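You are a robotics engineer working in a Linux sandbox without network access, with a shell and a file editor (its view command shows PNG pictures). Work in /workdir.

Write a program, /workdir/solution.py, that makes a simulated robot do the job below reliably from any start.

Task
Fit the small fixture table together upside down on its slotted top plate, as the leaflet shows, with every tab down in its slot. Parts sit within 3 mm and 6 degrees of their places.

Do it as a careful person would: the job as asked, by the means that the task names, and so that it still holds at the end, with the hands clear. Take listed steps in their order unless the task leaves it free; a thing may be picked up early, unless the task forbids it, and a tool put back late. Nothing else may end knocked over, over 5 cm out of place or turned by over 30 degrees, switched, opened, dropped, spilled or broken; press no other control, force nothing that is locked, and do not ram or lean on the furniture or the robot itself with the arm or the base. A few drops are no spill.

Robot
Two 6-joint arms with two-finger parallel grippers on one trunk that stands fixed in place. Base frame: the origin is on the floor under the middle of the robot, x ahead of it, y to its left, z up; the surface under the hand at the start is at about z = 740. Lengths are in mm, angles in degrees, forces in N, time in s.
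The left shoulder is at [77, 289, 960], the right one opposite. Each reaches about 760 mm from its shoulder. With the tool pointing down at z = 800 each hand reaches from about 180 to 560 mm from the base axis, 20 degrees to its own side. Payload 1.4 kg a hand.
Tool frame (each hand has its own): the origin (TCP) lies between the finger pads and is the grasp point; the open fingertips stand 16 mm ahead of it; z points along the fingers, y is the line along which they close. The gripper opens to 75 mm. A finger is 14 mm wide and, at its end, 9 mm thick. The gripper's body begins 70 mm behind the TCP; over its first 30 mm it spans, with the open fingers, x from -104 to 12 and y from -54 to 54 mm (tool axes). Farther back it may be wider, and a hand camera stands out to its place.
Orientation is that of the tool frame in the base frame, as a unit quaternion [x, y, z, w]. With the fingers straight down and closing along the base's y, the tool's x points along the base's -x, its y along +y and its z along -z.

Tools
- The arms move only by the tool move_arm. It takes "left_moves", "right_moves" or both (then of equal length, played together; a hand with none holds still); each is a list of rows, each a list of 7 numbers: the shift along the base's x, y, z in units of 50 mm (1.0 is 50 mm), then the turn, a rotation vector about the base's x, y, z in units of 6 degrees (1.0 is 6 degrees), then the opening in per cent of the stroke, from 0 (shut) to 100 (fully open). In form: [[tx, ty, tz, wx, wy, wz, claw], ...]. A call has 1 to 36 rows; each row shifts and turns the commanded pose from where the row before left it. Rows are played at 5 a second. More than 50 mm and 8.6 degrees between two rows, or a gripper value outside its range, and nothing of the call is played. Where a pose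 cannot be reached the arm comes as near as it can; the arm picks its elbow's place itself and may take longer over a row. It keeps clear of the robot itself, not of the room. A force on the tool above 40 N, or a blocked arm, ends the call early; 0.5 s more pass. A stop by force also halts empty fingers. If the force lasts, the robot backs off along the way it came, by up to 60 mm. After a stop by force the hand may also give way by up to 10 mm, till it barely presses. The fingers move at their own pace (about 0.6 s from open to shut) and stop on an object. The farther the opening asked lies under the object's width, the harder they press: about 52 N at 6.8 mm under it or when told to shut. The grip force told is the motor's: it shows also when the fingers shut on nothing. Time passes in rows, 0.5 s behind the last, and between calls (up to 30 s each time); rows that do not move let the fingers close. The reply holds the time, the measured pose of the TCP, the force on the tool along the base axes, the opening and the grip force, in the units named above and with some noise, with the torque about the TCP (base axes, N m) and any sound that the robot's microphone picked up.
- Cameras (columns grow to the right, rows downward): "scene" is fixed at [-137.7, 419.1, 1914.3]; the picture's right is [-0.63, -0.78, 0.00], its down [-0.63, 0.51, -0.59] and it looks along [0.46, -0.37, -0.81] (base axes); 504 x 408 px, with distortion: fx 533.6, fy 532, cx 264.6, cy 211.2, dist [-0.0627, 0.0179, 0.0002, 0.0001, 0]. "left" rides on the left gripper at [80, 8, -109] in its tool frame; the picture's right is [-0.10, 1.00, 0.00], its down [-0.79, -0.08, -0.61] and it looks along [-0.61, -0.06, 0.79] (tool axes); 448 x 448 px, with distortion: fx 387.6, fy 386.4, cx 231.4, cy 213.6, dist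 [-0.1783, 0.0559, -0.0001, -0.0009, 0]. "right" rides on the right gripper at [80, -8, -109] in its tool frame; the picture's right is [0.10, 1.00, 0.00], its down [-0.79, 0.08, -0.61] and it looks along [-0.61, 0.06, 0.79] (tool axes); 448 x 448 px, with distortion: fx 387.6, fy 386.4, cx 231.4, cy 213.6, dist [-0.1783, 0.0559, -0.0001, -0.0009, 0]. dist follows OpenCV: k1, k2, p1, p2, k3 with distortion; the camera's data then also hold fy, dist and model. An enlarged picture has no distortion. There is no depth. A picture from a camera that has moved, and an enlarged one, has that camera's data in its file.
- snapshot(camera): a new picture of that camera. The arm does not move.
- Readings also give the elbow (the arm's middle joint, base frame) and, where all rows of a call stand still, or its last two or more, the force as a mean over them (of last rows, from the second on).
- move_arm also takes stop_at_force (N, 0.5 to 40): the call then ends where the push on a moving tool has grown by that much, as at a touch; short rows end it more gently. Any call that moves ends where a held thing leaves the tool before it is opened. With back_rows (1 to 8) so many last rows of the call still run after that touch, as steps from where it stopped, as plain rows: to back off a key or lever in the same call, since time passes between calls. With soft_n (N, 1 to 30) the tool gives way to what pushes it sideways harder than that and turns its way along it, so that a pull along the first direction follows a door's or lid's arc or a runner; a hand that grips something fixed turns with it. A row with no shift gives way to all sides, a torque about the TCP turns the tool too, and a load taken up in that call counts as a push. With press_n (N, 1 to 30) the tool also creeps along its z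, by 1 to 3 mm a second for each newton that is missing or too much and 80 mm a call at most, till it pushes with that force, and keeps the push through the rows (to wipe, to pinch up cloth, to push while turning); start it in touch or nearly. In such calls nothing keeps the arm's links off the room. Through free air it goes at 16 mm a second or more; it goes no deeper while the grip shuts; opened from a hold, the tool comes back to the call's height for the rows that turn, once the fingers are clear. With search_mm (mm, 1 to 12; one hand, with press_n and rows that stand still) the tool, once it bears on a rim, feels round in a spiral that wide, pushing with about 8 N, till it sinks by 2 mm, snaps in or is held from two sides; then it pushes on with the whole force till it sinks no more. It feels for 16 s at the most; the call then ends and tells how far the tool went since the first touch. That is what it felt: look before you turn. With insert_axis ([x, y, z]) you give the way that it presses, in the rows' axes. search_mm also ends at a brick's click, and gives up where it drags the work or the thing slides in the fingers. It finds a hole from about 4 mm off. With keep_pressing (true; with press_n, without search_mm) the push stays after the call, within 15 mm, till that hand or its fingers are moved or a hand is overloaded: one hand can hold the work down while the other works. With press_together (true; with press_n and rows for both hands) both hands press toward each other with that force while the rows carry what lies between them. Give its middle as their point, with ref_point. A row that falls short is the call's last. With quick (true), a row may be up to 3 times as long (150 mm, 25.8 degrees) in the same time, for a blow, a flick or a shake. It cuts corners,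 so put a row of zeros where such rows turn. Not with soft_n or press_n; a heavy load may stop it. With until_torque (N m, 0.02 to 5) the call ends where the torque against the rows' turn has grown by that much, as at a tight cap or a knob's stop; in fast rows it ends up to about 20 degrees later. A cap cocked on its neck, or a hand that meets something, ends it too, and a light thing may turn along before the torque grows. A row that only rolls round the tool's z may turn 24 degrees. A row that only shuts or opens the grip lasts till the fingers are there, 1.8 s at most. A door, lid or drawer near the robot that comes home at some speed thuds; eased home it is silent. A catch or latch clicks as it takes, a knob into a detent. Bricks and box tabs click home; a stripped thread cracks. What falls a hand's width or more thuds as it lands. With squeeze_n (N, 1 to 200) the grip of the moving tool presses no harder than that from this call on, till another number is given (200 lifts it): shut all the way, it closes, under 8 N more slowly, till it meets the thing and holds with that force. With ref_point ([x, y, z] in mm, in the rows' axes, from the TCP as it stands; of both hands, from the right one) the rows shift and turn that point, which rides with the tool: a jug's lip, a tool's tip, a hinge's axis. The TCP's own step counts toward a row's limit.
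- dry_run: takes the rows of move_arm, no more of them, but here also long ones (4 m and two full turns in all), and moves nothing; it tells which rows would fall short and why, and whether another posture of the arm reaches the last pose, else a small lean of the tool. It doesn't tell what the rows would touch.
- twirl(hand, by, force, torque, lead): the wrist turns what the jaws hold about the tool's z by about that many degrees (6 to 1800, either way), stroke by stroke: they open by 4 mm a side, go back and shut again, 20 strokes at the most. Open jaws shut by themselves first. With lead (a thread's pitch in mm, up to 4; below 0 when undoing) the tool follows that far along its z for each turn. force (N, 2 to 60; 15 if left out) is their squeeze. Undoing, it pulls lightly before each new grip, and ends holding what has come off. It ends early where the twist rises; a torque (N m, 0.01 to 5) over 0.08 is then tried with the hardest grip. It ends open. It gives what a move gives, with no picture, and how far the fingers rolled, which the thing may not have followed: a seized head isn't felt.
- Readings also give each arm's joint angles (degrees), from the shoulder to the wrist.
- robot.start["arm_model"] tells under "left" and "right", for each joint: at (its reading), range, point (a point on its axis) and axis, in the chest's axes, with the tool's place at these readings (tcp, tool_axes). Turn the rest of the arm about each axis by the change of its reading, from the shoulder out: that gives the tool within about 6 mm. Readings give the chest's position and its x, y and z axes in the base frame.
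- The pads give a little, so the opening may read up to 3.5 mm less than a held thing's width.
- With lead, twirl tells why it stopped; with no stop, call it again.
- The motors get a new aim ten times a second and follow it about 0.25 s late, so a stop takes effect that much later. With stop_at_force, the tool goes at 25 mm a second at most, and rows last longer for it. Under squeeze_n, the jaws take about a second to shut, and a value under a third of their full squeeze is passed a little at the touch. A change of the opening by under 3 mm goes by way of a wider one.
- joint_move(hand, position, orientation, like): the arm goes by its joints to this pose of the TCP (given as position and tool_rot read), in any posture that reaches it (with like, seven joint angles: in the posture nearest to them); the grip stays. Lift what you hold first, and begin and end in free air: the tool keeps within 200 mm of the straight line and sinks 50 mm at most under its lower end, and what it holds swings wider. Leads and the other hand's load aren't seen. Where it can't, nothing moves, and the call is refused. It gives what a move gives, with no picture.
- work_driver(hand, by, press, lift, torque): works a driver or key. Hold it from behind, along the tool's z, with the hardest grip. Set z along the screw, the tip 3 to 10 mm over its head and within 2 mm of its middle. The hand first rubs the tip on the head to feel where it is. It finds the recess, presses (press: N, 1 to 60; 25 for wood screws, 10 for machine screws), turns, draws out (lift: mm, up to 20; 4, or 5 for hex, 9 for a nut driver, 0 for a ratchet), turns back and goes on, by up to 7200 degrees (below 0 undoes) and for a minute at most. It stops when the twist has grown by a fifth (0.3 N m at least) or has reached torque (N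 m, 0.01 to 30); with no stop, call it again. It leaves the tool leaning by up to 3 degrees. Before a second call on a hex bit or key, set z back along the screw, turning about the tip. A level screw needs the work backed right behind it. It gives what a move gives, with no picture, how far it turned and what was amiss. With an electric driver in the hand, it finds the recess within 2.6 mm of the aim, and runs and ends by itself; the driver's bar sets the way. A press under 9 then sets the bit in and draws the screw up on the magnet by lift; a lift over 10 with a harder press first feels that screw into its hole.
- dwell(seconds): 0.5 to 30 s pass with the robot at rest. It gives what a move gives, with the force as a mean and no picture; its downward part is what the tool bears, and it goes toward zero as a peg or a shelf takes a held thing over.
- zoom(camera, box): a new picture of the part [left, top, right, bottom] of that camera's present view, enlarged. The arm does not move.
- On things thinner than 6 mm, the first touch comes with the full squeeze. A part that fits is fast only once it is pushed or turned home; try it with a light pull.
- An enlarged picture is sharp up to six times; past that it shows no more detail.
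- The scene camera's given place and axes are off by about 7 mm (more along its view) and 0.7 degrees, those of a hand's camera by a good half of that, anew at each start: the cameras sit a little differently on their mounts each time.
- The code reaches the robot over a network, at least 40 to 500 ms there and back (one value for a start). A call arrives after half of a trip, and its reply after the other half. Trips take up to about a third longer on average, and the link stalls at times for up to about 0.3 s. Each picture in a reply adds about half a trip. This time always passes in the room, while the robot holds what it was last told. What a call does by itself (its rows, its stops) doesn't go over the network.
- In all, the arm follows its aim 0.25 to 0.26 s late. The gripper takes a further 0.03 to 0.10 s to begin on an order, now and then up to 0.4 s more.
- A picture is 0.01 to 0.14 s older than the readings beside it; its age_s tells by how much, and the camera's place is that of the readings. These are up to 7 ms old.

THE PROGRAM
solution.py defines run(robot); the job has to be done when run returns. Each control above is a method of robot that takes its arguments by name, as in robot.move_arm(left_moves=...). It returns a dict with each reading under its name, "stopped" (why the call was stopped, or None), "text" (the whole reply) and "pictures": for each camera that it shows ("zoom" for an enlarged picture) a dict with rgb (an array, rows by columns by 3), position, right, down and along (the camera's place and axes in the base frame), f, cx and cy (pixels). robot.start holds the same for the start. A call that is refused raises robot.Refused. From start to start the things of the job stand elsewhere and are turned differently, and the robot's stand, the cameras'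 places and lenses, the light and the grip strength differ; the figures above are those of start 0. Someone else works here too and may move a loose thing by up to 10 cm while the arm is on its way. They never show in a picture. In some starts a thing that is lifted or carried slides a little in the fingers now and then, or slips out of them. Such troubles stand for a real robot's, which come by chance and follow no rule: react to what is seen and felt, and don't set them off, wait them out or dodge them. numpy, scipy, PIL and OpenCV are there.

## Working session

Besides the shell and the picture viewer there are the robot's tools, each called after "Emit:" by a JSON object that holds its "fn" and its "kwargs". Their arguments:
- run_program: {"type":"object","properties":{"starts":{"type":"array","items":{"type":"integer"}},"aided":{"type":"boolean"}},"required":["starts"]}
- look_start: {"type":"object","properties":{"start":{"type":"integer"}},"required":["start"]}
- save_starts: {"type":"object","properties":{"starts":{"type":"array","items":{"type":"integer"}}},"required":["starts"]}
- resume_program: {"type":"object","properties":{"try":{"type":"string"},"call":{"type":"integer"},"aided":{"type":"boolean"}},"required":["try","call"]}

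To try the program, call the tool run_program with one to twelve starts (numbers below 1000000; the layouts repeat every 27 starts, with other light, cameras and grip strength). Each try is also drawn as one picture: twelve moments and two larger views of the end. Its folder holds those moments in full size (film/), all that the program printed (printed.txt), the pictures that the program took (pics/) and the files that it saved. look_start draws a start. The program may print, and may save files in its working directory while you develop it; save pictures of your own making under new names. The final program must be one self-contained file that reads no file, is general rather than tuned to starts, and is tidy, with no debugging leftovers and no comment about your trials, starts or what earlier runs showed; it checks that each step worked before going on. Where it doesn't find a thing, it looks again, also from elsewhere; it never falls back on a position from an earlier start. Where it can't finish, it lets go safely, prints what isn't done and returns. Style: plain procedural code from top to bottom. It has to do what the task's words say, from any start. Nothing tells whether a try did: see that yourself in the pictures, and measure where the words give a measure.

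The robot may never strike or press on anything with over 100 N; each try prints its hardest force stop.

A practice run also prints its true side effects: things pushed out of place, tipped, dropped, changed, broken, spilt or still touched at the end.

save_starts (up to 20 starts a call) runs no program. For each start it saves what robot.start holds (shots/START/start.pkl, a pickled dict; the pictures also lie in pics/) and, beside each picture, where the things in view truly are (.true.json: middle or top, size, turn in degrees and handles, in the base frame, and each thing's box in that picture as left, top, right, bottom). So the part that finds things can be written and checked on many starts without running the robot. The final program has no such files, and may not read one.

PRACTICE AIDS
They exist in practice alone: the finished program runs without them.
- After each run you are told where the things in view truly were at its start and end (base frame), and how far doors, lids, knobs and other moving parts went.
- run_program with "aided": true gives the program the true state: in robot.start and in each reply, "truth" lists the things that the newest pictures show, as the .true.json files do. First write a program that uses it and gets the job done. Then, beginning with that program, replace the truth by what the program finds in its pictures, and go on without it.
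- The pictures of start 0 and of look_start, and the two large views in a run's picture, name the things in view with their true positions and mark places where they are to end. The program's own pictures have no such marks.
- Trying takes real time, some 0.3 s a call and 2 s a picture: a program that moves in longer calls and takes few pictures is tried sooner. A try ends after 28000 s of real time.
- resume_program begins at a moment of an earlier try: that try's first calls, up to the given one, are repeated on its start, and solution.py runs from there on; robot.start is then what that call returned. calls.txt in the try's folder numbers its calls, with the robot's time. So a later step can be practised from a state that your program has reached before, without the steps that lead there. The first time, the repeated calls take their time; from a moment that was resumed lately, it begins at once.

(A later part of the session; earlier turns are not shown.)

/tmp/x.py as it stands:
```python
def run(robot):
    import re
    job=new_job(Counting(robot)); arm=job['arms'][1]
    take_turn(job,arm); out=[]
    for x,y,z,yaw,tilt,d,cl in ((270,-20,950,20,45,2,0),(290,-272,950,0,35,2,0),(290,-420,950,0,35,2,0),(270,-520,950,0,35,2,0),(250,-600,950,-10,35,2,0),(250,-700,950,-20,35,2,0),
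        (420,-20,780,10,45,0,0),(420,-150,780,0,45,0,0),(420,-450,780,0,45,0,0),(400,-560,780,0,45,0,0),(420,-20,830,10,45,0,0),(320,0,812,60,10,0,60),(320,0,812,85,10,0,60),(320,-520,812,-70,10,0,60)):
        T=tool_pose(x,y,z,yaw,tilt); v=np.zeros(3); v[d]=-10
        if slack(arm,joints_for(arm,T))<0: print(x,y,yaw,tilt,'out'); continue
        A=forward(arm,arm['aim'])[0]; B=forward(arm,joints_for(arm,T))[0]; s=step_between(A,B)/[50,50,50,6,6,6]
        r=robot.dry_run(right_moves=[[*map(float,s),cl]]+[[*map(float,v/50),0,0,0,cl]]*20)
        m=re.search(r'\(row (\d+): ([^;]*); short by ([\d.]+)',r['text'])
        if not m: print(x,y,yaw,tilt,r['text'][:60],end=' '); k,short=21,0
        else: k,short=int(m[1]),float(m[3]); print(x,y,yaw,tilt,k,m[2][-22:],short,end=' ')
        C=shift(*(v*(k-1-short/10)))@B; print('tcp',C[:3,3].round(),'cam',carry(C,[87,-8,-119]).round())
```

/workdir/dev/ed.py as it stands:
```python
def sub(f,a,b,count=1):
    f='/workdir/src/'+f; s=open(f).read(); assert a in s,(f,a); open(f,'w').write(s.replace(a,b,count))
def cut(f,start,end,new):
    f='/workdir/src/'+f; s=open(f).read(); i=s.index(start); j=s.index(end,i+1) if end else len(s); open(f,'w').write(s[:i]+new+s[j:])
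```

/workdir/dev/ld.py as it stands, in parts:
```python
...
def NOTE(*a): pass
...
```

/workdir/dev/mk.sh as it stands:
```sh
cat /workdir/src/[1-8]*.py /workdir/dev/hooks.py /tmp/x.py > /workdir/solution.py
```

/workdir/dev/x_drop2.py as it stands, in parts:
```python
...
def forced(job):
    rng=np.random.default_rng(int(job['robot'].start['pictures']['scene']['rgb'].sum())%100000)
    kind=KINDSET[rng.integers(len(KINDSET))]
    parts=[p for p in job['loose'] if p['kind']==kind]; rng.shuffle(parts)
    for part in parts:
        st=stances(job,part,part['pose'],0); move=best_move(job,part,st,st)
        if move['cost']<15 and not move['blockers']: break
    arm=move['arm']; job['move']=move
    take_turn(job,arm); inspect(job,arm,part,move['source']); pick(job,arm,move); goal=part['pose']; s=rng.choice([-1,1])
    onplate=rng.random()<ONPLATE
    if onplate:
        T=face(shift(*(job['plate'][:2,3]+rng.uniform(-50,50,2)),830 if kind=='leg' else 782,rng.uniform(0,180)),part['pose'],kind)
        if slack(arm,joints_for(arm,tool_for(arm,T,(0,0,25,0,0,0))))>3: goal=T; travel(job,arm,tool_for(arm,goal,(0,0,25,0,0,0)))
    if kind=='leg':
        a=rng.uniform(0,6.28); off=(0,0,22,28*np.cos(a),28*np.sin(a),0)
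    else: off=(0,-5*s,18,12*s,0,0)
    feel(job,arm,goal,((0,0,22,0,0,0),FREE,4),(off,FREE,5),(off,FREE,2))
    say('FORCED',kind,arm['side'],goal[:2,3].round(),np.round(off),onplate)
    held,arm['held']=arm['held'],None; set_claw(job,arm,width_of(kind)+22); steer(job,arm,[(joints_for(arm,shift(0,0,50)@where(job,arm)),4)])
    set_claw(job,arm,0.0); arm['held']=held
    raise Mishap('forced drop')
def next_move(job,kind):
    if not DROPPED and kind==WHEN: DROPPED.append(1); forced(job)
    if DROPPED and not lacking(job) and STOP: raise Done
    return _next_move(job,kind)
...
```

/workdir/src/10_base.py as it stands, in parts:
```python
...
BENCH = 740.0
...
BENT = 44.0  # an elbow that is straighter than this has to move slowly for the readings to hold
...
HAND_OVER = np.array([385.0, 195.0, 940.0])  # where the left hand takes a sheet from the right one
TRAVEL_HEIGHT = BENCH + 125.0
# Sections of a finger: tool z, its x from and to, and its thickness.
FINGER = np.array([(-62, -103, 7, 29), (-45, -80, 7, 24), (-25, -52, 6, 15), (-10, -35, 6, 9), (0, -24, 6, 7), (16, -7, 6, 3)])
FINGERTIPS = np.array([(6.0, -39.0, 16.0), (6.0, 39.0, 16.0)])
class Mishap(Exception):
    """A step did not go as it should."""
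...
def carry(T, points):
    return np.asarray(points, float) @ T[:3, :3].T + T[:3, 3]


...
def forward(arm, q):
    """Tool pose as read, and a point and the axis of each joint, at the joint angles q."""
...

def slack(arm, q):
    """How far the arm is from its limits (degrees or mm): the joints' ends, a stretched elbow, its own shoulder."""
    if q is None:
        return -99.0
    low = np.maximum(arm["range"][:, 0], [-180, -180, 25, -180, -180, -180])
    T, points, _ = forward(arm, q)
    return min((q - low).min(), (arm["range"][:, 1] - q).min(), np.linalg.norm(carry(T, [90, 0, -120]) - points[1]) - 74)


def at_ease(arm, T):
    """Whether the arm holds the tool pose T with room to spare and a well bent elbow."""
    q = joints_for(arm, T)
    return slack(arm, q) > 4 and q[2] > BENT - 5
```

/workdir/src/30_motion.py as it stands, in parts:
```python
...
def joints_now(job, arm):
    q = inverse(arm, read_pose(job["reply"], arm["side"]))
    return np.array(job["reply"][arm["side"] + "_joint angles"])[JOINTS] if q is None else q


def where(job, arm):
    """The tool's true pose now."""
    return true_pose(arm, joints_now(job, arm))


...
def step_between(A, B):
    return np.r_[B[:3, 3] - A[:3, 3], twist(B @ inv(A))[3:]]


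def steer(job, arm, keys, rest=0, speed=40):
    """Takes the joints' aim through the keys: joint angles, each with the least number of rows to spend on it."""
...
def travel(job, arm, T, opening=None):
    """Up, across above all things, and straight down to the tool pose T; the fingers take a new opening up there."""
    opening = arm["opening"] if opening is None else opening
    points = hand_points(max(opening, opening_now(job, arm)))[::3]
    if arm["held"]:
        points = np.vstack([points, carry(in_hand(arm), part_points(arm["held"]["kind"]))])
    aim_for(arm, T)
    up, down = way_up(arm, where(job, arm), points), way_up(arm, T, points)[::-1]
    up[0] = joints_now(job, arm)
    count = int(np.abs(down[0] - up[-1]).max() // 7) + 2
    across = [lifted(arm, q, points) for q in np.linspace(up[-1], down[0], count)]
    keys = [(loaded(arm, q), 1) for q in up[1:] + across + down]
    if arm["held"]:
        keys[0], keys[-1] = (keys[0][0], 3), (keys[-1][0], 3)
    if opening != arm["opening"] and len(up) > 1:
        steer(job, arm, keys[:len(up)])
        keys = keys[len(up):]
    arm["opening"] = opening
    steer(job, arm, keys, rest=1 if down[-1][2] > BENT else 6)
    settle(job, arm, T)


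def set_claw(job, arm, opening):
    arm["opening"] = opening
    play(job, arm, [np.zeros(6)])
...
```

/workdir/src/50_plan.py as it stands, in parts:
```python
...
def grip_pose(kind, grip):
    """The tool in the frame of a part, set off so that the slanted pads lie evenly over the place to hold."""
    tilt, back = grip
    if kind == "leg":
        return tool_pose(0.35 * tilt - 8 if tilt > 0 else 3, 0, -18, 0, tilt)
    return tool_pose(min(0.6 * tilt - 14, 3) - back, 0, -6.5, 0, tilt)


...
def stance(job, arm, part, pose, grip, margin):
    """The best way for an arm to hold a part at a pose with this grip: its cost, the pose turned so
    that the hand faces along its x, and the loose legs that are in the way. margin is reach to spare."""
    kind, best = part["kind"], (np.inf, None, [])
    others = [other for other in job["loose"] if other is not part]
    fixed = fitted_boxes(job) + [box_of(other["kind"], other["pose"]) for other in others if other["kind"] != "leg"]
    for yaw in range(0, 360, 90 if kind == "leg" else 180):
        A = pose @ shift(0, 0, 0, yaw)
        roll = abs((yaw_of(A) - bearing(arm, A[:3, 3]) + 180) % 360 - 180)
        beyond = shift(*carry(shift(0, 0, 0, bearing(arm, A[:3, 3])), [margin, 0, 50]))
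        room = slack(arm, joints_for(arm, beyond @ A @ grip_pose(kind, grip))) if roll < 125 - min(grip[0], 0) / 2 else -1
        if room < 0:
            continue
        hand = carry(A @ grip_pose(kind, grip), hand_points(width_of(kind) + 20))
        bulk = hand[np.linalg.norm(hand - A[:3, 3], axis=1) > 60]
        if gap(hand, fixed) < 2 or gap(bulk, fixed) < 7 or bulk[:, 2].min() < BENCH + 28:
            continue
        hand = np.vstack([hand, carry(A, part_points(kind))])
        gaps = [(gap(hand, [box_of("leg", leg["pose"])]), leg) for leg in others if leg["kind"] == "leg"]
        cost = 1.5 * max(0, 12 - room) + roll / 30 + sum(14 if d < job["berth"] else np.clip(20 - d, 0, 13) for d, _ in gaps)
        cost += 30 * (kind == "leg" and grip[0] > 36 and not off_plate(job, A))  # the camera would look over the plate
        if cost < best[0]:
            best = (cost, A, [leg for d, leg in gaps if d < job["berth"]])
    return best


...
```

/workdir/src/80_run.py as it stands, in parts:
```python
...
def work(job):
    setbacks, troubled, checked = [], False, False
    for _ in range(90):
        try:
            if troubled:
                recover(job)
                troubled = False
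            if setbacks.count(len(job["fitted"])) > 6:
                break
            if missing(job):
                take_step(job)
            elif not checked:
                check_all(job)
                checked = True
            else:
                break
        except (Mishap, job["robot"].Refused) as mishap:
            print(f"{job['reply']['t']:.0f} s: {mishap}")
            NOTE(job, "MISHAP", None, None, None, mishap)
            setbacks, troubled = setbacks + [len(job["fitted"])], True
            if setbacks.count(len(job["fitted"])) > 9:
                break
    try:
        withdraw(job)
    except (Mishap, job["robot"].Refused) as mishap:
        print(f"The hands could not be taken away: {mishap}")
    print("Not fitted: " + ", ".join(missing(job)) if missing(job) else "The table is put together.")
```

```bash
cd /workdir; cat > /tmp/e.py <<'E'
exec(open('/workdir/dev/ed.py').read())
cut('10_base.py','def slack(arm, q):','def at_ease','''def off_stand(T):
    """How far the camera and the fingers are, at the tool pose T, from the room that the robot keeps for its stand."""
    x, y, z = carry(T, [(87, 0, -119), (0, 45, -30), (0, -45, -30)]).T
    return np.max([x - STAND[0], np.abs(y) - STAND[1], z - STAND[2]], 0).min()


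def slack(arm, q):
    """How far the arm is from its limits (degrees or mm): the joints' ends, a stretched elbow, the robot itself."""
    if q is None:
        return -99.0
    low = np.maximum(arm["range"][:, 0], [-180, -180, 25, -180, -180, -180])
    T, points, _ = forward(arm, q)
    shoulder = np.linalg.norm(carry(T, [90, 0, -120]) - points[1]) - 74
    return min((q - low).min(), (arm["range"][:, 1] - q).min(), shoulder, off_stand(T))


''')
sub('10_base.py','TRAVEL_HEIGHT = BENCH + 125.0\n','TRAVEL_HEIGHT = BENCH + 125.0\nSTAND = (180.0, 470.0, 872.0)  # the front, side and top of the room that a hand can\'t enter\n')
sub('50_plan.py','        if room < 0:\n','        if room < 0 or off_stand(A @ grip_pose(kind, grip)) < 8:\n')
sub('30_motion.py','''    steer(job, arm, keys, rest=1 if down[-1][2] > BENT else 6)
''','''    steer(job, arm, keys, rest=1 if down[-1][2] > BENT else 6)
    if np.abs(step_between(T, where(job, arm)) / [1, 1, 1, .4, .4, .4]).max() > 12: NOTE(job, "LAG", None, None, None, step_between(T, where(job, arm)))
    if (np.abs(step_between(T, where(job, arm))) > np.repeat([35, 12], 3)).any():
        arm["aim"] = joints_now(job, arm)
        raise Mishap(f"the {arm['side']} arm did not get to its place")
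''')
sub('80_run.py','        except (Mishap, job["robot"].Refused) as mishap:\n            print(f"{job','        except (Mishap, ValueError, job["robot"].Refused) as mishap:\n            print(f"{job')
E
python3 /tmp/e.py
sed -i 's/off=(0,0,22,28\*np.cos(a),28\*np.sin(a),0)/off=(0,0,22,42*np.cos(a),42*np.sin(a),0)/; s/width_of(kind)+22/width_of(kind)*1.6+20/' dev/x_drop2.py
cat dev/plan_test.py | head -50
```

```text
exec(open('/workdir/dev/ld.py').read())
LAY=pickle.load(open('/workdir/dev/layouts.pkl','rb'))
def leaflet(n):
    for f in glob.glob(f'/workdir/shots/{n}/pics/*.true.json'):
        for t in json.load(open(f))['things']:
            if t['name']=='leaflet' and abs(t['centre'][1]-LAY[n]['P'][1])<250: return t
def leaf_boxes(t):
    T=shift(t['centre'][0],t['centre'][1],740,t['yaw']+90)
    return [(T@shift(0,0,z+11),np.array([96.5*(1-z/265),210,11])) for z in range(0,265,22)]
def make(n):
    s=start_of(n); px,py=LAY[n]['P']
    tr=[('long rib',15,201),('long rib',15,247),('long apron',15,293),('long apron',15,339)]+[('cross rib',55,-185-40*i) for i in range(4)]+[('short apron',55,-345),('short apron',55,-385)]
    loose=[dict(kind=k,pose=shift(px+x,py+y,787)) for k,x,y in tr]+[dict(kind='leg',pose=shift(x,y,830,w)) for x,y,w in LAY[n]['legs']]
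    for k in range(4-len(LAY[n]['legs'])): loose.append(dict(kind='leg',pose=shift(px-120+50*k,py-450-60*k,830,20)))
    for p in loose: p.update(seat=None,onward=False)
    bare=np.array([(x,y) for x in range(int(px)-160,int(px)+150,25) for y in range(-520,500,25)],float)
    return dict(arms=[make_arm(s,h) for h in HANDS],plate=shift(px,py,746),loose=loose,fitted=[],failed=[],berth=11,lying=[],grooves=[p['pose'] for p in loose[:10]],bare=bare)
if __name__=='__main__':
  for n in map(int,sys.argv[1:]):
    job=make(n); lf=leaflet(n); out=[]; t0=time.time(); worst=99
    try:
      for kind in list(SHEETS)+['leg']:
        k=0
        while any(p['kind']==kind for p in job['loose']):
            m=next_move(job,kind); p=m['part']; k+=1
            if k>12: raise Mishap('loop')
            if lf: worst=min([worst]+[gap(carry(m[e]@grip_pose(p['kind'],m['grip']),hand_points(50)),leaf_boxes(lf)) for e in('source','goal')])
            tag=m['arm']['side'][0].upper()+str(m['grip'][0])+'o'*(m['grip'][1]>0)+'(%d)'%m['cost']
            if m['seat'] is None or m['onward']: p.update(pose=m['goal'],seat=m['seat'],onward=m['onward']); out.append('*%s%s>%d,%d'%(p['kind'][:1],tag,*m['goal'][:2,3]))
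            else: job['loose']=[o for o in job['loose'] if o is not p]; job['fitted'].append(dict(p,seat=m['seat'])); out.append(tag)
        out.append('|')
    except Mishap as e: out.append('FAIL '+str(e))
    print(n,LAY[n]['P'],' '.join(out),'leaf %d'%worst,'%ds'%(time.time()-t0),flush=True)
```

```bash
cd /workdir; (timeout 560 python3 dev/plan_test.py 2 5 10 19 25 14 > /tmp/p1.txt &  timeout 560 python3 dev/plan_test.py 1 8 13 3 6 15 > /tmp/p2.txt; wait); cat /tmp/p1.txt /tmp/p2.txt
```

```text
2 (389.0, 60.0) L20(2) L20(1) | R12(4) R12(4) R28(4) R20(2) | L20(2) L20(2) | R42(23) R12(3) | L20(1) R20(1) R20(1) L20(1) | leaf 99 31s
5 (389.0, 110.0) L20(2) L20(1) | R28(4) R20(2) R20(2) L20(2) | L20(2) L20(2) | *sR20(25)>444,-75 L20(1) R20(1) | L20(1) R20(2) R20(2) L20(1) | leaf 99 39s
10 (389.0, 60.0) L20(2) L20(1) | R12(4) R12(4) R12(4) R28(4) | L20(2) L20(2) | *sR12(28)>389,-56 L20(2) R20(1) | L28(3) R20(1) R20(1) L20(1) | leaf 75 41s
19 (389.0, 60.0) L20(1) L20(1) | R28(4) R12(4) R20(2) R20(1) | L20(2) L20(2) | *sR20(25)>389,-56 L20(2) R12(3) | L20(2) R20(1) R28(4) R20(1) | leaf 93 39s
25 (389.0, 60.0) L20(2) L20(1) | R12(4) R12(4) R28(4) R20(1) | L20(2) L20(2) | R42(23) R5(8) | R5(16) L20(2) R20(2) L20(1) | leaf 99 33s
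14 (439.0, -40.0) L28(4) L20(2) | R12(3) R12(3) R20(1) R20(1) | L35(15) L20(1) | R20(3) R20(1) | *lR48(56)>279,-20 R20(1) L20(1) L20(2) R20(2) | leaf 99 50s
1 (439.0, 160.0) L20(2) L20(2) | *lR20(0)>379,-345 *lL20(1)>279,-170 *lR20(1)>279,155 *lL20(1)>279,330 R35(6) L28(4) R20(2) L20(1) | L20(3) L20(2) | *sR20(24)>494,-25 R20(1) L20(1) | R35(6) L20(1) R20(2) L20(1) | leaf 99 88s
8 (439.0, 160.0) L20(2) L20(2) | *lL20(1)>279,-120 *lR20(1)>279,-270 R35(6) L28(4) R20(2) L20(1) | L20(3) L20(2) | *sR12(27)>494,-25 R20(1) L20(1) | R35(6) L20(1) *lR20(26)>279,5 R20(2) L20(1) | leaf 99 78s
13 (439.0, 160.0) L20(2) L20(2) | *lL20(1)>279,-170 *lL20(1)>279,230 *lL20(0)>304,330 L20(8) R20(7) R35(6) L28(4) | L20(3) L20(2) | *sR12(28)>439,43 L20(2) R12(4) | L20(1) L20(1) R20(1) L20(0) | leaf 99 80s
3 (439.0, 110.0) L20(2) L20(2) | *cR12(30)>439,31 L12(4) *lR20(9)>279,180 *lL20(0)>354,305 R20(15) R35(9) R12(4) | L20(2) L20(2) | *sR12(30)>439,-6 L12(4) R12(3) | L20(1) L20(0) R20(10) L20(1) | leaf 99 61s
6 (439.0, 110.0) L20(2) L20(2) | R35(9) L35(6) R12(4) R20(2) | L20(2) L20(2) | *sR20(29)>494,-75 L35(6) R12(3) | L35(5) R28(4) R20(2) L20(0) | leaf 99 31s
15 (439.0, 110.0) L20(2) L20(2) | R35(9) L35(6) R20(5) R12(4) | L20(2) L20(2) | *sR12(30)>439,-6 L12(4) R12(3) | R28(4) L20(0) L20(1) R20(1) | leaf 99 30s
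```

```bash
cd /workdir; sed -i 's/if DROPPED and not lacking(job) and STOP: raise Done/if DROPPED and STOP: raise Done/; s/print(.recovered.)/print("lacking",lacking(job))/' dev/x_drop2.py; (echo "KINDSET=['leg','leg','leg','long rib','cross rib','long apron','short apron']; ONPLATE=0.3; WHEN='long rib'; STOP=True"; cat dev/x_drop2.py) > /tmp/x.py; sh dev/mk.sh
```

```text
(no output)
```

Emit:
{"fn": "run_program", "kwargs": {"starts": [2,9,3,12,1,14,5,22]}}

```text
start 2: the program ran to its end; ended at 417 s after 188 calls; force stops 0; side effects: none; picture: runs/053_start2/film.png
truly, at the start (base frame, mm): long rib middle [404.0, 307.0, 767.0], turned 0.0 degrees; long rib middle [404.0, 261.0, 767.0], turned 0.0 degrees; cross rib middle [444.0, -125.0, 767.0], turned 0.0 degrees; cross rib middle [444.0, -165.0, 767.0], turned 0.0 degrees; cross rib middle [444.0, -205.0, 767.0], turned 0.0 degrees; cross rib middle [444.0, -245.0, 767.0], turned 0.0 degrees; long apron middle [404.0, 399.0, 767.0], turned 0.0 degrees; long apron middle [404.0, 353.0, 767.0], turned 0.0 degrees; short apron middle [444.0, -285.0, 767.0], turned 0.0 degrees; short apron middle [444.0, -325.0, 767.0], turned 0.0 degrees; square leg middle [350.0, -408.0, 785.0], turned -42.0 degrees; square leg middle [296.0, -135.0, 785.0], turned -79.0 degrees; square leg middle [243.0, -203.0, 785.0], turned -157.0 degrees; square leg middle [320.0, -349.0, 785.0], turned 165.0 degrees; drive roll middle [309.0, -575.0, 746.0], turned -90.0 degrees; pressure arm middle [396.0, -600.0, 754.0], turned -86.0 degrees
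truly, at the end (base frame, mm): long rib middle [404.0, 307.0, 767.0], turned 0.0 degrees; long rib middle [404.0, 261.0, 767.0], turned 0.0 degrees; cross rib middle [444.0, -125.0, 767.0], turned 0.0 degrees; cross rib middle [445.0, -165.0, 767.0], turned 0.0 degrees; cross rib middle [444.0, -205.0, 767.0], turned 0.0 degrees; cross rib middle [444.0, -245.0, 767.0], turned 0.0 degrees; long apron middle [404.0, 399.0, 767.0], turned 0.0 degrees; long apron middle [404.0, 353.0, 767.0], turned 0.0 degrees; short apron middle [444.0, -285.0, 767.0], turned 0.0 degrees; short apron middle [444.0, -325.0, 767.0], turned 0.0 degrees; square leg middle [350.0, -408.0, 785.0], turned -42.0 degrees; square leg middle [253.0, 126.0, 785.0], turned -151.0 degrees; square leg middle [243.0, -203.0, 785.0], turned -157.0 degrees; square leg middle [320.0, -349.0, 785.0], turned 165.0 degrees; drive roll middle [309.0, -575.0, 746.0], turned -90.0 degrees; pressure arm middle [396.0, -600.0, 754.0], turned -86.0 degrees
164 s: forced drop
174 s: a leg is not where it was
lacking []

start 9: the program ran to its end; ended at 205 s after 77 calls; force stops 0; side effects: none; picture: runs/053_start9/film.png
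truly, at the start (base frame, mm): long rib middle [504.0, 307.0, 767.0], turned 0.0 degrees; long rib middle [504.0, 261.0, 767.0], turned 0.0 degrees; cross rib middle [544.0, -125.0, 767.0], turned 0.0 degrees; cross rib middle [544.0, -165.0, 767.0], turned 0.0 degrees; cross rib middle [544.0, -205.0, 767.0], turned 0.0 degrees; cross rib middle [544.0, -245.0, 767.0], turned 0.0 degrees; long apron middle [504.0, 399.0, 767.0], turned 0.0 degrees; long apron middle [504.0, 353.0, 767.0], turned 0.0 degrees; short apron middle [544.0, -285.0, 767.0], turned 0.0 degrees; short apron middle [544.0, -325.0, 767.0], turned 0.0 degrees; square leg middle [423.0, -155.0, 785.0], turned 143.0 degrees; square leg middle [335.0, -299.0, 785.0], turned -117.0 degrees; square leg middle [369.0, -42.0, 785.0], turned 95.0 degrees; square leg middle [413.0, -364.0, 785.0], turned -135.0 degrees; drive roll middle [409.0, -575.0, 746.0], turned -90.0 degrees; drive roll middle [409.0, -655.0, 746.0], turned -90.0 degrees
truly, at the end (base frame, mm): long rib middle [504.0, 307.0, 767.0], turned 0.0 degrees; long rib middle [504.0, 261.0, 767.0], turned 0.0 degrees; cross rib middle [542.0, -125.0, 767.0], turned 0.0 degrees; cross rib middle [544.0, -165.0, 767.0], turned 0.0 degrees; cross rib middle [544.0, -205.0, 767.0], turned 0.0 degrees; cross rib middle [544.0, -245.0, 767.0], turned 0.0 degrees; long apron middle [504.0, 399.0, 767.0], turned 0.0 degrees; long apron middle [504.0, 353.0, 767.0], turned 0.0 degrees; short apron middle [544.0, -285.0, 767.0], turned 0.0 degrees; short apron middle [544.0, -325.0, 767.0], turned 0.0 degrees; square leg middle [423.0, -155.0, 785.0], turned 143.0 degrees; square leg middle [335.0, -299.0, 785.0], turned -117.0 degrees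; square leg middle [369.0, -42.0, 785.0], turned 95.0 degrees; square leg middle [413.0, -364.0, 785.0], turned -135.0 degrees; drive roll middle [409.0, -575.0, 746.0], turned -90.0 degrees; drive roll middle [409.0, -655.0, 746.0], turned -90.0 degrees
189 s: forced drop
lacking []

start 3: the program ran to its end; ended at 449 s after 201 calls; force stops 0; side effects: none; picture: runs/053_start3/film.png
truly, at the start (base frame, mm): long rib middle [454.0, 357.0, 767.0], turned 0.0 degrees; long rib middle [454.0, 311.0, 767.0], turned 0.0 degrees; cross rib middle [494.0, -75.0, 767.0], turned 0.0 degrees; cross rib middle [494.0, -115.0, 767.0], turned 0.0 degrees; cross rib middle [494.0, -155.0, 767.0], turned 0.0 degrees; cross rib middle [494.0, -195.0, 767.0], turned 0.0 degrees; long apron middle [454.0, 449.0, 767.0], turned 0.0 degrees; long apron middle [454.0, 403.0, 767.0], turned 0.0 degrees; short apron middle [494.0, -235.0, 767.0], turned 0.0 degrees; short apron middle [494.0, -275.0, 767.0], turned 0.0 degrees; square leg middle [369.0, -117.0, 785.0], turned 4.0 degrees; square leg middle [307.0, 100.0, 785.0], turned -69.0 degrees; square leg middle [289.0, 41.0, 785.0], turned -138.0 degrees; square leg middle [368.0, -62.0, 785.0], turned 28.0 degrees; drive roll middle [359.0, -525.0, 746.0], turned -90.0 degrees; slotted top plate middle [439.0, 110.0, 743.0], turned -90.0 degrees
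truly, at the end (base frame, mm): long rib middle [454.0, 357.0, 767.0], turned 0.0 degrees; long rib middle [454.0, 311.0, 767.0], turned 0.0 degrees; cross rib middle [494.0, -75.0, 767.0], turned 0.0 degrees; cross rib middle [494.0, -115.0, 767.0], turned 0.0 degrees; cross rib middle [494.0, -155.0, 767.0], turned 0.0 degrees; cross rib middle [494.0, -195.0, 767.0], turned 0.0 degrees; long apron middle [454.0, 449.0, 767.0], turned 0.0 degrees; long apron middle [454.0, 403.0, 767.0], turned 0.0 degrees; short apron middle [440.0, 226.0, 761.0], turned 180.0 degrees; short apron middle [494.0, -275.0, 767.0], turned 0.0 degrees; square leg middle [369.0, -117.0, 785.0], turned 4.0 degrees; square leg middle [307.0, 100.0, 785.0], turned -69.0 degrees; square leg middle [289.0, 41.0, 785.0], turned -138.0 degrees; square leg middle [368.0, -62.0, 785.0], turned 28.0 degrees; drive roll middle [359.0, -525.0, 746.0], turned -90.0 degrees; drive roll middle [359.0, -605.0, 746.0], turned -90.0 degrees
179 s: forced drop
189 s: a short apron is not where it was
lacking []

start 12: the program ran to its end; ended at 1094 s after 542 calls; force stops 0; side effects: none; picture: runs/053_start12/film.png
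truly, at the start (base frame, mm): long rib middle [454.0, 307.0, 767.0], turned 0.0 degrees; long rib middle [454.0, 261.0, 767.0], turned 0.0 degrees; cross rib middle [494.0, -125.0, 767.0], turned 0.0 degrees; cross rib middle [494.0, -165.0, 767.0], turned 0.0 degrees; cross rib middle [494.0, -205.0, 767.0], turned 0.0 degrees; cross rib middle [494.0, -245.0, 767.0], turned 0.0 degrees; long apron middle [454.0, 399.0, 767.0], turned 0.0 degrees; long apron middle [454.0, 353.0, 767.0], turned 0.0 degrees; short apron middle [494.0, -285.0, 767.0], turned 0.0 degrees; short apron middle [494.0, -325.0, 767.0], turned 0.0 degrees; square leg middle [600.0, 16.0, 785.0], turned 60.0 degrees; square leg middle [351.0, -346.0, 785.0], turned 0.0 degrees; drive roll middle [359.0, -575.0, 746.0], turned -90.0 degrees; pressure arm middle [446.0, -600.0, 754.0], turned -86.0 degrees; slotted top plate middle [439.0, 60.0, 743.0], turned -90.0 degrees; drive roll middle [359.0, -655.0, 746.0], turned -90.0 degrees
truly, at the end (base frame, mm): long rib middle [454.0, 307.0, 767.0], turned 0.0 degrees; long rib middle [454.0, 261.0, 767.0], turned 0.0 degrees; cross rib middle [494.0, -125.0, 767.0], turned 0.0 degrees; cross rib middle [494.0, -165.0, 767.0], turned 0.0 degrees; cross rib middle [494.0, -205.0, 767.0], turned 0.0 degrees; cross rib middle [494.0, -245.0, 767.0], turned 0.0 degrees; long apron middle [454.0, 400.0, 767.0], turned 0.0 degrees; long apron middle [332.0, 59.0, 742.0], turned -89.0 degrees; short apron middle [494.0, -285.0, 767.0], turned 0.0 degrees; short apron middle [494.0, -325.0, 767.0], turned 0.0 degrees; square leg middle [600.0, 16.0, 785.0], turned 60.0 degrees; square leg middle [351.0, -346.0, 785.0], turned 0.0 degrees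; drive roll middle [359.0, -575.0, 746.0], turned -90.0 degrees; drive roll middle [359.0, -655.0, 746.0], turned -90.0 degrees; pressure arm middle [446.0, -600.0, 754.0], turned -86.0 degrees; pressure arm middle [520.0, -600.0, 754.0], turned -97.0 degrees
182 s: forced drop
192 s: a long apron is not where it was
548 s: a long apron does not go into its seat
622 s: a long apron does not go into its seat
696 s: a long apron does not go into its seat
776 s: a long apron does not go into its seat
851 s: a long apron does not go into its seat
924 s: a long apron does not go into its seat
998 s: a long apron does not go into its seat
1073 s: a long apron does not go into its seat
Not fitted: long rib, long rib, cross rib, cross rib, cross rib, cross rib, long apron, long apron, short apron, short apron, leg, leg, leg, leg

start 1: the program ran to its end; ended at 350 s after 159 calls; force stops 0; side effects: none; picture: runs/053_start1/film.png
truly, at the start (base frame, mm): long rib middle [454.0, 407.0, 767.0], turned 0.0 degrees; long rib middle [454.0, 361.0, 767.0], turned 0.0 degrees; cross rib middle [494.0, -25.0, 767.0], turned 0.0 degrees; cross rib middle [494.0, -65.0, 767.0], turned 0.0 degrees; cross rib middle [494.0, -105.0, 767.0], turned 0.0 degrees; cross rib middle [494.0, -145.0, 767.0], turned 0.0 degrees; long apron middle [454.0, 499.0, 767.0], turned 0.0 degrees; long apron middle [454.0, 453.0, 767.0], turned 0.0 degrees; short apron middle [494.0, -185.0, 767.0], turned 0.0 degrees; short apron middle [494.0, -225.0, 767.0], turned 0.0 degrees; square leg middle [313.0, 68.0, 785.0], turned -120.0 degrees; square leg middle [371.0, -157.0, 785.0], turned 38.0 degrees; square leg middle [333.0, -47.0, 785.0], turned 112.0 degrees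; square leg middle [283.0, -262.0, 785.0], turned -108.0 degrees; drive roll middle [359.0, -475.0, 746.0], turned -90.0 degrees; drive roll middle [359.0, -555.0, 746.0], turned -90.0 degrees
truly, at the end (base frame, mm): long rib middle [454.0, 407.0, 767.0], turned 0.0 degrees; long rib middle [454.0, 361.0, 767.0], turned 0.0 degrees; cross rib middle [494.0, -25.0, 767.0], turned 0.0 degrees; cross rib middle [494.0, -65.0, 767.0], turned 0.0 degrees; cross rib middle [494.0, -104.0, 767.0], turned 0.0 degrees; cross rib middle [497.0, -128.0, 764.0], turned 0.0 degrees; long apron middle [454.0, 499.0, 767.0], turned 0.0 degrees; long apron middle [454.0, 453.0, 767.0], turned 0.0 degrees; short apron middle [494.0, -185.0, 767.0], turned 0.0 degrees; short apron middle [494.0, -225.0, 767.0], turned 0.0 degrees; square leg middle [313.0, 68.0, 785.0], turned -120.0 degrees; square leg middle [371.0, -157.0, 785.0], turned 38.0 degrees; square leg middle [333.0, -47.0, 785.0], turned 112.0 degrees; square leg middle [283.0, -262.0, 785.0], turned -108.0 degrees; drive roll middle [359.0, -475.0, 746.0], turned -90.0 degrees; drive roll middle [359.0, -555.0, 746.0], turned -90.0 degrees
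183 s: forced drop
193 s: a cross rib is not where it was
lacking []

start 14: the program ran to its end; ended at 321 s after 122 calls; force stops 0; side effects: none; picture: runs/053_start14/film.png
truly, at the start (base frame, mm): long rib middle [454.0, 207.0, 767.0], turned 0.0 degrees; long rib middle [454.0, 161.0, 767.0], turned 0.0 degrees; cross rib middle [494.0, -225.0, 767.0], turned 0.0 degrees; cross rib middle [494.0, -265.0, 767.0], turned 0.0 degrees; cross rib middle [494.0, -305.0, 767.0], turned 0.0 degrees; cross rib middle [494.0, -345.0, 767.0], turned 0.0 degrees; long apron middle [454.0, 299.0, 767.0], turned 0.0 degrees; long apron middle [454.0, 253.0, 767.0], turned 0.0 degrees; short apron middle [494.0, -385.0, 767.0], turned 0.0 degrees; short apron middle [494.0, -425.0, 767.0], turned 0.0 degrees; square leg middle [285.0, -95.0, 785.0], turned -140.0 degrees; square leg middle [284.0, -219.0, 785.0], turned 175.0 degrees; square leg middle [335.0, -505.0, 785.0], turned -178.0 degrees; square leg middle [672.0, -443.0, 785.0], turned 50.0 degrees; drive roll middle [359.0, -675.0, 746.0], turned -90.0 degrees; drive roll middle [359.0, -755.0, 746.0], turned -90.0 degrees
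truly, at the end (base frame, mm): long rib middle [453.0, 207.0, 767.0], turned 0.0 degrees; long rib middle [454.0, 161.0, 767.0], turned 0.0 degrees; cross rib middle [494.0, -225.0, 767.0], turned 0.0 degrees; cross rib middle [494.0, -265.0, 767.0], turned 0.0 degrees; cross rib middle [494.0, -305.0, 767.0], turned 0.0 degrees; cross rib middle [494.0, -345.0, 767.0], turned 0.0 degrees; long apron middle [454.0, 299.0, 767.0], turned 0.0 degrees; long apron middle [454.0, 253.0, 767.0], turned 0.0 degrees; short apron middle [494.0, -385.0, 767.0], turned 0.0 degrees; short apron middle [494.0, -425.0, 767.0], turned 0.0 degrees; square leg middle [285.0, -95.0, 785.0], turned -140.0 degrees; square leg middle [284.0, -219.0, 785.0], turned 175.0 degrees; square leg middle [335.0, -505.0, 785.0], turned -178.0 degrees; square leg middle [672.0, -443.0, 785.0], turned 50.0 degrees; drive roll middle [359.0, -675.0, 746.0], turned -90.0 degrees; pressure arm middle [446.0, -700.0, 754.0], turned -86.0 degrees
307 s: forced drop
lacking []

start 5: the program ran to its end; ended at 648 s after 324 calls; force stops 0; side effects: none; picture: runs/053_start5/film.png
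truly, at the start (base frame, mm): long rib middle [404.0, 357.0, 767.0], turned 0.0 degrees; long rib middle [404.0, 311.0, 767.0], turned 0.0 degrees; cross rib middle [444.0, -75.0, 767.0], turned 0.0 degrees; cross rib middle [444.0, -115.0, 767.0], turned 0.0 degrees; cross rib middle [444.0, -155.0, 767.0], turned 0.0 degrees; cross rib middle [444.0, -195.0, 767.0], turned 0.0 degrees; long apron middle [404.0, 449.0, 767.0], turned 0.0 degrees; long apron middle [404.0, 403.0, 767.0], turned 0.0 degrees; short apron middle [444.0, -235.0, 767.0], turned 0.0 degrees; short apron middle [444.0, -275.0, 767.0], turned 0.0 degrees; square leg middle [245.0, -306.0, 785.0], turned 52.0 degrees; square leg middle [552.0, 99.0, 785.0], turned -91.0 degrees; square leg middle [360.0, -425.0, 785.0], turned 119.0 degrees; square leg middle [239.0, -73.0, 785.0], turned 59.0 degrees; drive roll middle [309.0, -525.0, 746.0], turned -90.0 degrees; pressure arm middle [396.0, -550.0, 754.0], turned -86.0 degrees
truly, at the end (base frame, mm): long rib middle [404.0, 357.0, 767.0], turned 0.0 degrees; long rib middle [404.0, 311.0, 767.0], turned 0.0 degrees; cross rib middle [444.0, -75.0, 767.0], turned 0.0 degrees; cross rib middle [444.0, -115.0, 767.0], turned 0.0 degrees; cross rib middle [444.0, -155.0, 767.0], turned 0.0 degrees; cross rib middle [444.0, -195.0, 767.0], turned 0.0 degrees; long apron middle [404.0, 449.0, 767.0], turned 0.0 degrees; long apron middle [404.0, 90.0, 767.0], turned -22.0 degrees; short apron middle [444.0, -235.0, 767.0], turned 0.0 degrees; short apron middle [444.0, -275.0, 767.0], turned 0.0 degrees; square leg middle [245.0, -306.0, 785.0], turned 52.0 degrees; square leg middle [552.0, 99.0, 785.0], turned -91.0 degrees; square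 leg middle [360.0, -425.0, 785.0], turned 119.0 degrees; square leg middle [239.0, -73.0, 785.0], turned 59.0 degrees; drive roll middle [309.0, -525.0, 746.0], turned -90.0 degrees; pressure arm middle [396.0, -550.0, 754.0], turned -86.0 degrees
177 s: the left arm was stopped: stopped in row 30 (left hand): the held thing left the tool; the commanded pose is now the measured one
189 s: a long apron is not where it was
201 s: the left arm did not get to its place
299 s: the left arm did not get to its place
402 s: the left arm did not get to its place
lacking ['long apron', 'leg']

start 22: the program ran to its end; ended at 437 s after 193 calls; force stops 0; side effects: none; picture: runs/053_start22/film.png
truly, at the start (base frame, mm): long rib middle [504.0, 357.0, 767.0], turned 0.0 degrees; long rib middle [504.0, 311.0, 767.0], turned 0.0 degrees; cross rib middle [544.0, -75.0, 767.0], turned 0.0 degrees; cross rib middle [544.0, -115.0, 767.0], turned 0.0 degrees; cross rib middle [544.0, -155.0, 767.0], turned 0.0 degrees; cross rib middle [544.0, -195.0, 767.0], turned 0.0 degrees; long apron middle [504.0, 449.0, 767.0], turned 0.0 degrees; long apron middle [504.0, 403.0, 767.0], turned 0.0 degrees; short apron middle [544.0, -235.0, 767.0], turned 0.0 degrees; short apron middle [544.0, -275.0, 767.0], turned 0.0 degrees; square leg middle [614.0, -13.0, 785.0], turned -76.0 degrees; square leg middle [354.0, -194.0, 785.0], turned 26.0 degrees; square leg middle [439.0, -332.0, 785.0], turned 141.0 degrees; square leg middle [321.0, 17.0, 785.0], turned -70.0 degrees; drive roll middle [409.0, -525.0, 746.0], turned -90.0 degrees; slotted top plate middle [489.0, 110.0, 743.0], turned -90.0 degrees
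truly, at the end (base frame, mm): long rib middle [504.0, 357.0, 767.0], turned 0.0 degrees; long rib middle [504.0, 311.0, 767.0], turned 0.0 degrees; cross rib middle [544.0, -75.0, 767.0], turned 0.0 degrees; cross rib middle [544.0, -115.0, 767.0], turned 0.0 degrees; cross rib middle [544.0, -155.0, 767.0], turned 0.0 degrees; cross rib middle [544.0, -195.0, 767.0], turned 0.0 degrees; long apron middle [504.0, 449.0, 767.0], turned 0.0 degrees; long apron middle [504.0, 403.0, 767.0], turned 0.0 degrees; short apron middle [544.0, -235.0, 767.0], turned 0.0 degrees; short apron middle [544.0, -275.0, 767.0], turned 0.0 degrees; square leg middle [614.0, -13.0, 785.0], turned -76.0 degrees; square leg middle [354.0, -194.0, 785.0], turned 26.0 degrees; square leg middle [439.0, -332.0, 785.0], turned 141.0 degrees; square leg middle [316.0, 341.0, 785.0], turned 94.0 degrees; drive roll middle [409.0, -525.0, 746.0], turned -90.0 degrees; drive roll middle [409.0, -605.0, 746.0], turned -90.0 degrees
191 s: forced drop
202 s: a leg is not where it was
399 s: the left arm did not get to its place
401 s: the left arm did not get to its place
402 s: the left arm did not get to its place
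404 s: the left arm did not get to its place
405 s: the left arm did not get to its place
406 s: the left arm did not get to its place
408 s: the left arm did not get to its place
409 s: the left arm did not get to its place
Not fitted: long rib, long rib, cross rib, cross rib, cross rib, cross rib, long apron, long apron, short apron, short apron, leg, leg, leg, leg
```

```bash
cd /workdir; for s in 2 3 22 5 1; do echo "== $s"; sed -n '/FORCED\|MISHAP/,$p' runs/053_start$s/log.txt | grep -v "plate\|inspect\|feel\|held" | cut -c1-135 | head -22; done; echo; grep -h LAG runs/053*/log.txt | wc -l
```

```text
== 2
FORCED leg right [ 293. -133.] [ 0.  0. 22. 29. 30.  0.] False
 164.5 MISHAP  forced drop
 174.0 MISHAP  a leg is not where it was
---- call 157 FALLEN leg [ 293. -133.  830.] pics 71
 322.0 fallen #71 0.89 [ 309.  -179.6  772.1   -0.    -0.   135.6]
 328.8 lying #72 0.96 [ 311.6 -178.6  773.3   -0.     0.   135.6]
 348.2   drag  [8.4 8.6 0. ] [ 0.7  1.5  0.3 -1.4  2.  -0.4]
 349.6   drag  [8.4 8.6 0. ] [ 1.2  1.8  0.3 -1.8  2.4 -0.6]
 351.1   drag  [8.4 8.6 0. ] [ 1.5  2.6  0.4 -1.7  2.3 -0.6]
 352.5   drag  [8.4 8.6 0. ] [ 6.5  6.2  0.6 -0.8  1.2 -0.8]
 353.9   drag  [8.4 8.6 0. ] [21.1 20.1  0.5  1.8 -1.9  0.3]
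 366.3 lying #73 0.96 [ 332.3 -160.8  773.4   -0.     0.   133.2]
 379.3 lying #74 0.95 [ 328.5 -158.7  773.7   -0.     0.   133.2]
 389.2 pinch  [-0.6  0.2 -0.8  0.4  0.2  0. ]
 390.2 pinched  [-1.9 -0.5 -0.9  0.4  0.3 -0.2] 31.2
DONE [('leg', array([ 240., -201.])), ('leg', array([ 351., -404.])), ('leg', array([ 320., -346.])), ('cross rib', array([ 443., -241.
== 3
FORCED short apron right [ 498. -236.] [ 0 -5 18 12  0  0] False
 178.9 MISHAP  forced drop
 189.1 MISHAP  a short apron is not where it was
---- call 158 FALLEN short apron [ 498. -236.  788.] pics 70
 344.9 fallen #70 0.96 [ 491.6 -235.4  769.2    0.     0.     0.2]
 354.8 lying #71 0.96 [ 492.7 -233.2  768.2    0.     0.     0.4]
 365.9 pinch  [-1.  -0.5  0.2 -0.1  0.2  0.2]
 367.4 pinched  [-0.8 -0.2  0.2 -0.1  0.2  0.2] 35.4
 376.5 OFFER  [ 65.8  47.3 116.7 -73.7  88.2 -88.1] 35.4 (20, 0.0) [442.2 226.8] True
 382.4 offered #72 0.86 [-2.9 -0.2 -0.5  0.2 -1.1  0.2]
 388.7 above  [-0.8 -0.8  4.7 -0.2 -0.3 -0.3]
 390.6 grasp  [ 0.9 -0.4  0.4 -0.1 -0.2  0.1] 4.4
 412.2   SEEN  [-1.2 -5.8 10.5 -3.7  3.2 -0.3]
 415.6   SEEN  [-2.7  4.7 49.7  0.4  0.7  0.2]
 434.6   SEEN  [-1.3 -0.3  2.3  0.4  0.1 -0.1]
 439.9   TUG  3.1 z 2.3
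DONE [('leg', array([ 372., -117.])), ('leg', array([371., -60.])), ('leg', array([292.,  42.])), ('leg', array([309., 101.])), ('cross
== 22
FORCED leg left [315.  15.] [  0.   0.  22.  -2. -42.   0.] False
 191.1 MISHAP  forced drop
 202.3 MISHAP  a leg is not where it was
---- call 158 FALLEN leg [315.  15. 829.] pics 71
 363.5 fallen #71 0.96 [295.1  70.3 772.5  -0.    0.  106.2]
 371.3 lying #72 0.92 [296.8  71.3 773.1   0.   -0.  106.4]
 381.5 pinch  [-0.2  0.3  0.4  0.3  0.2 -0.2]
 382.7 pinched  [ 1.  -0.7  0.3 -0.2 -0.2 -0.1] 31.0
 398.9 LAG  [ 0.4 -4.4 84.9  0.9 -1.3 -0.9]
 398.9 MISHAP  the left arm did not get to its place
 400.6 LAG  [ 27.1 267.7 155.9 -17.1 119.  117.3]
 400.6 MISHAP  the left arm did not get to its place
 402.1 LAG  [ 27.9 266.2 160.3 -18.6 118.8 117.5]
 402.1 MISHAP  the left arm did not get to its place
 403.5 LAG  [ 27.5 264.5 160.8 -18.9 119.6 117.3]
 403.5 MISHAP  the left arm did not get to its place
 404.9 LAG  [ 27.2 262.7 162.6 -19.2 119.8 117.2]
 404.9 MISHAP  the left arm did not get to its place
 406.4 LAG  [ 27.3 260.3 164.8 -19.6 120.5 117.3]
 406.4 MISHAP  the left arm did not get to its place
 407.9 LAG  [ 26.6 259.3 166.3 -20.4 121.  117.1]
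 407.9 MISHAP  the left arm did not get to its place
== 5
 188.9 MISHAP  a long apron is not where it was
 197.2 LAG  [-2.2 28.9 -1.6  0.1 -0.2 10.3]
 201.3 LAG  [23.5 46.7 -1.5 -0.5 -0.6 19.4]
 201.3 MISHAP  the left arm did not get to its place
 207.1 LAG  [ -1.2  -1.3 -13.1   0.2   0.4   0.4]
 294.4 LAG  [-6.7 28.1 -1.2  0.2 -0.2  9.6]
 298.9 LAG  [10.7 34.8 -3.2 -0.1 -0.1 13.3]
 298.9 MISHAP  the left arm did not get to its place
 303.4 LAG  [ -1.2  -2.7 -12.6   0.1   0.2   0.9]
 399.5 LAG  [ 3.9 26.6 -1.6 -0.1 -0.5  9.2]
 401.5 LAG  [12.  32.8 -2.2 -0.1 -0.2 13. ]
 401.5 MISHAP  the left arm did not get to its place
 406.1 LAG  [ -2.3  -2.  -12.9   0.1   0.2   0.8]
 501.9 LAG  [ 4.4 14.  -2.8 -0.1  0.   5.7]
---- call 295 FALLEN leg [ 227. -319.  830.] pics 133
 558.5 fallen #133 0.09 [ 180.1 -217.   766.9   -0.     0.    86.6]
 565.5 fallen #134 0.20 [ 140.  -440.2  770.6    0.    -0.   176.2]
 572.5 fallen #135 0.20 [ 153.5 -444.1  770.8   -0.    -0.    86.7]
 578.0 fallen #136 0.00 [ 330.7 -450.1  775.     0.     0.   144. ]
---- call 304 FALLEN long apron [431. 380. 788.] pics 137
 584.7 fallen #137 0.00 [514.7 523.6 747.8   0.    0.   16. ]
 591.0 fallen #138 0.00 [586.4 339.5 747.8   0.    0.   -8. ]
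== 1
FORCED cross rib right [ 487. -167.] [  0   5  18 -12   0   0] False
 182.9 MISHAP  forced drop
 192.8 MISHAP  a cross rib is not where it was
DONE [('leg', array([330., -60.])), ('leg', array([314.,  57.])), ('leg', array([ 363., -172.])), ('leg', array([ 270., -272.])), ('cro

18
```

```bash
cd /workdir; s=12; sed -n '/FORCED\|MISHAP/,$p' runs/053_start$s/log.txt | grep -v "inspect" | cut -c1-135 | head -44
```

```text
FORCED long apron left [453. 355.] [  0   5  18 -12   0   0] False
 182.0 MISHAP  forced drop
 191.8 MISHAP  a long apron is not where it was
---- call 157 FALLEN long apron [453. 355. 788.] pics 70
 355.3 fallen #70 0.97 [ 449.7  377.9  769.6   -0.     0.  -179.8]
 366.4 plate? #71 1.00 36 [ 0.3  2.2 -0.   0.  -0.  -0.1] [1.7 1.2 1.2]
 366.4 plate? #71 1.00 37 [ 1.   2.6  0.  -0.   0.  -0.3] [1.8 1.3 1.2]
 366.4 lying #71 0.93 [ 449.8  377.9  769.9   -0.1    0.  -180. ]
 396.7   drag  [  0. -16.  -0.] [ 0.2 -3.2 -0.   3.  -0.1  0.2]
 398.2   drag  [  0. -16.  -0.] [ 0.1 -3.8 -0.   3.1  0.   0.1]
 399.8   drag  [  0. -16.  -0.] [ 0.3 -7.4  0.1  2.5  0.1  0.1]
 401.4   drag  [  0. -16.  -0.] [  0.1 -11.   -0.1   2.3   0.1  -0.2]
 402.9   drag  [  0. -16.  -0.] [  0.  -11.4  -0.    2.    0.1  -0.3]
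 404.5   drag  [  0. -16.  -0.] [ -0.2 -12.2  -0.    1.9   0.1  -0.1]
 406.1   drag  [  0. -16.  -0.] [ -0.1 -12.7  -0.1   1.6  -0.   -0. ]
 407.6   drag  [  0. -16.  -0.] [  0.7 -33.   -0.2  -1.7   0.   -1.3]
 417.3 plate #72 1.00 87 [ 1.1  3.  -0.1  0.   0.  -0.2] [0.9 0.8 1.1]
 417.3 lying #72 0.96 [450.2 362.  770.1   0.1  -0.  176.8]
 429.8 pinch  [ 1.5 -0.5 -2.4  0.  -0.2 -0.1]
 431.5 pinched  [ 1.3  0.8 -2.3  0.3 -0.1 -0.1] 41.1
 443.7 OFFER  [ 68.9  48.6 112.9 -72.6  97.9 -87.5] 41.1 (20, 0.0) [360.7  64. ] True
 449.6 offered #73 0.91 [-2.  -6.9  0.8  1.3  1.1 -2.8]
 456.2 above  [0.6 1.2 4.5 0.1 0.  0.1]
 458.4 grasp  [-0.4  0.1 -0.4  0.1  0.  -0.1] 4.1
 458.4 held #74 0.63 83 [-0.   0.2 -0.  -0.   0.   0.1]
 479.1 held #75 0.79 104 [-0.   0.1 -0.  -0.   0.   0.2]
 479.1 plate #75 0.79 135 [-1.1 -2.4 -0.1 -0.   0.   0.3] [0.2 0.4 0.5]
 481.4   feel  [-7.   7.  22.3 -2.5  3.2  0. ] -> [-6.5  6.8 21.8 -2.5  3.2 -0.2]
 484.2   feel  [-7.   0.   9.3 -2.5  3.2  0. ] -> [-5.7 -9.7 10.1 -4.2  2.9 -0.8]
 484.2 plate #76 0.80 117 [ 1.6 -1.5 -0.8 -0.1  0.1 -0.2] [0.1 0.2 0.3]
 484.2 held #76 0.83 110 [-0.   0.1 -0.  -0.   0.   0.2]
 484.2   SEEN  [-2.9 -8.1 11.2 -4.3  2.7 -0.5]
 487.8   feel  [ 0.   6.  55.5  0.   0.   0. ] -> [-1.3  7.2 46.9  0.5  0.4  0.2]
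 487.8 plate #77 0.80 139 [-1.   2.6 -0.6  0.1 -0.   0.2] [0.1 0.3 0.5]
 487.8 held #77 0.78 102 [-0.   0.1 -0.  -0.   0.   0.2]
 487.8   SEEN  [-3.   5.9 46.7  0.6  0.7  0.1]
 489.9   feel  [ 7.   7.  22.3 -2.5 -3.2  0. ] -> [ 6.1  6.2 20.1 -2.4 -3.   0.1]
 492.8   feel  [ 7.   0.   9.3 -2.5 -3.2  0. ] -> [ 10.9 -10.3  13.6  -4.7  -4.   -0.1]
 492.8 plate #78 0.80 116 [ 1.  -2.  -1.3 -0.1  0.1 -0.2] [0.1 0.3 0.3]
 492.8 held #78 0.80 105 [-0.   0.1 -0.  -0.   0.   0.2]
 492.8   SEEN  [13.7 -9.5 14.9 -4.8 -4.2  0. ]
 496.3   feel  [ 0.   6.  55.5  0.   0.   0. ] -> [-0.1  5.5 49.   0.2  0.3  0.1]
 496.3 plate #79 0.80 137 [-1.2  1.  -0.1 -0.  -0.   0.2] [0.2 0.4 0.5]
 496.3 held #79 0.80 105 [-0.   0.1 -0.  -0.   0.   0.2]
```

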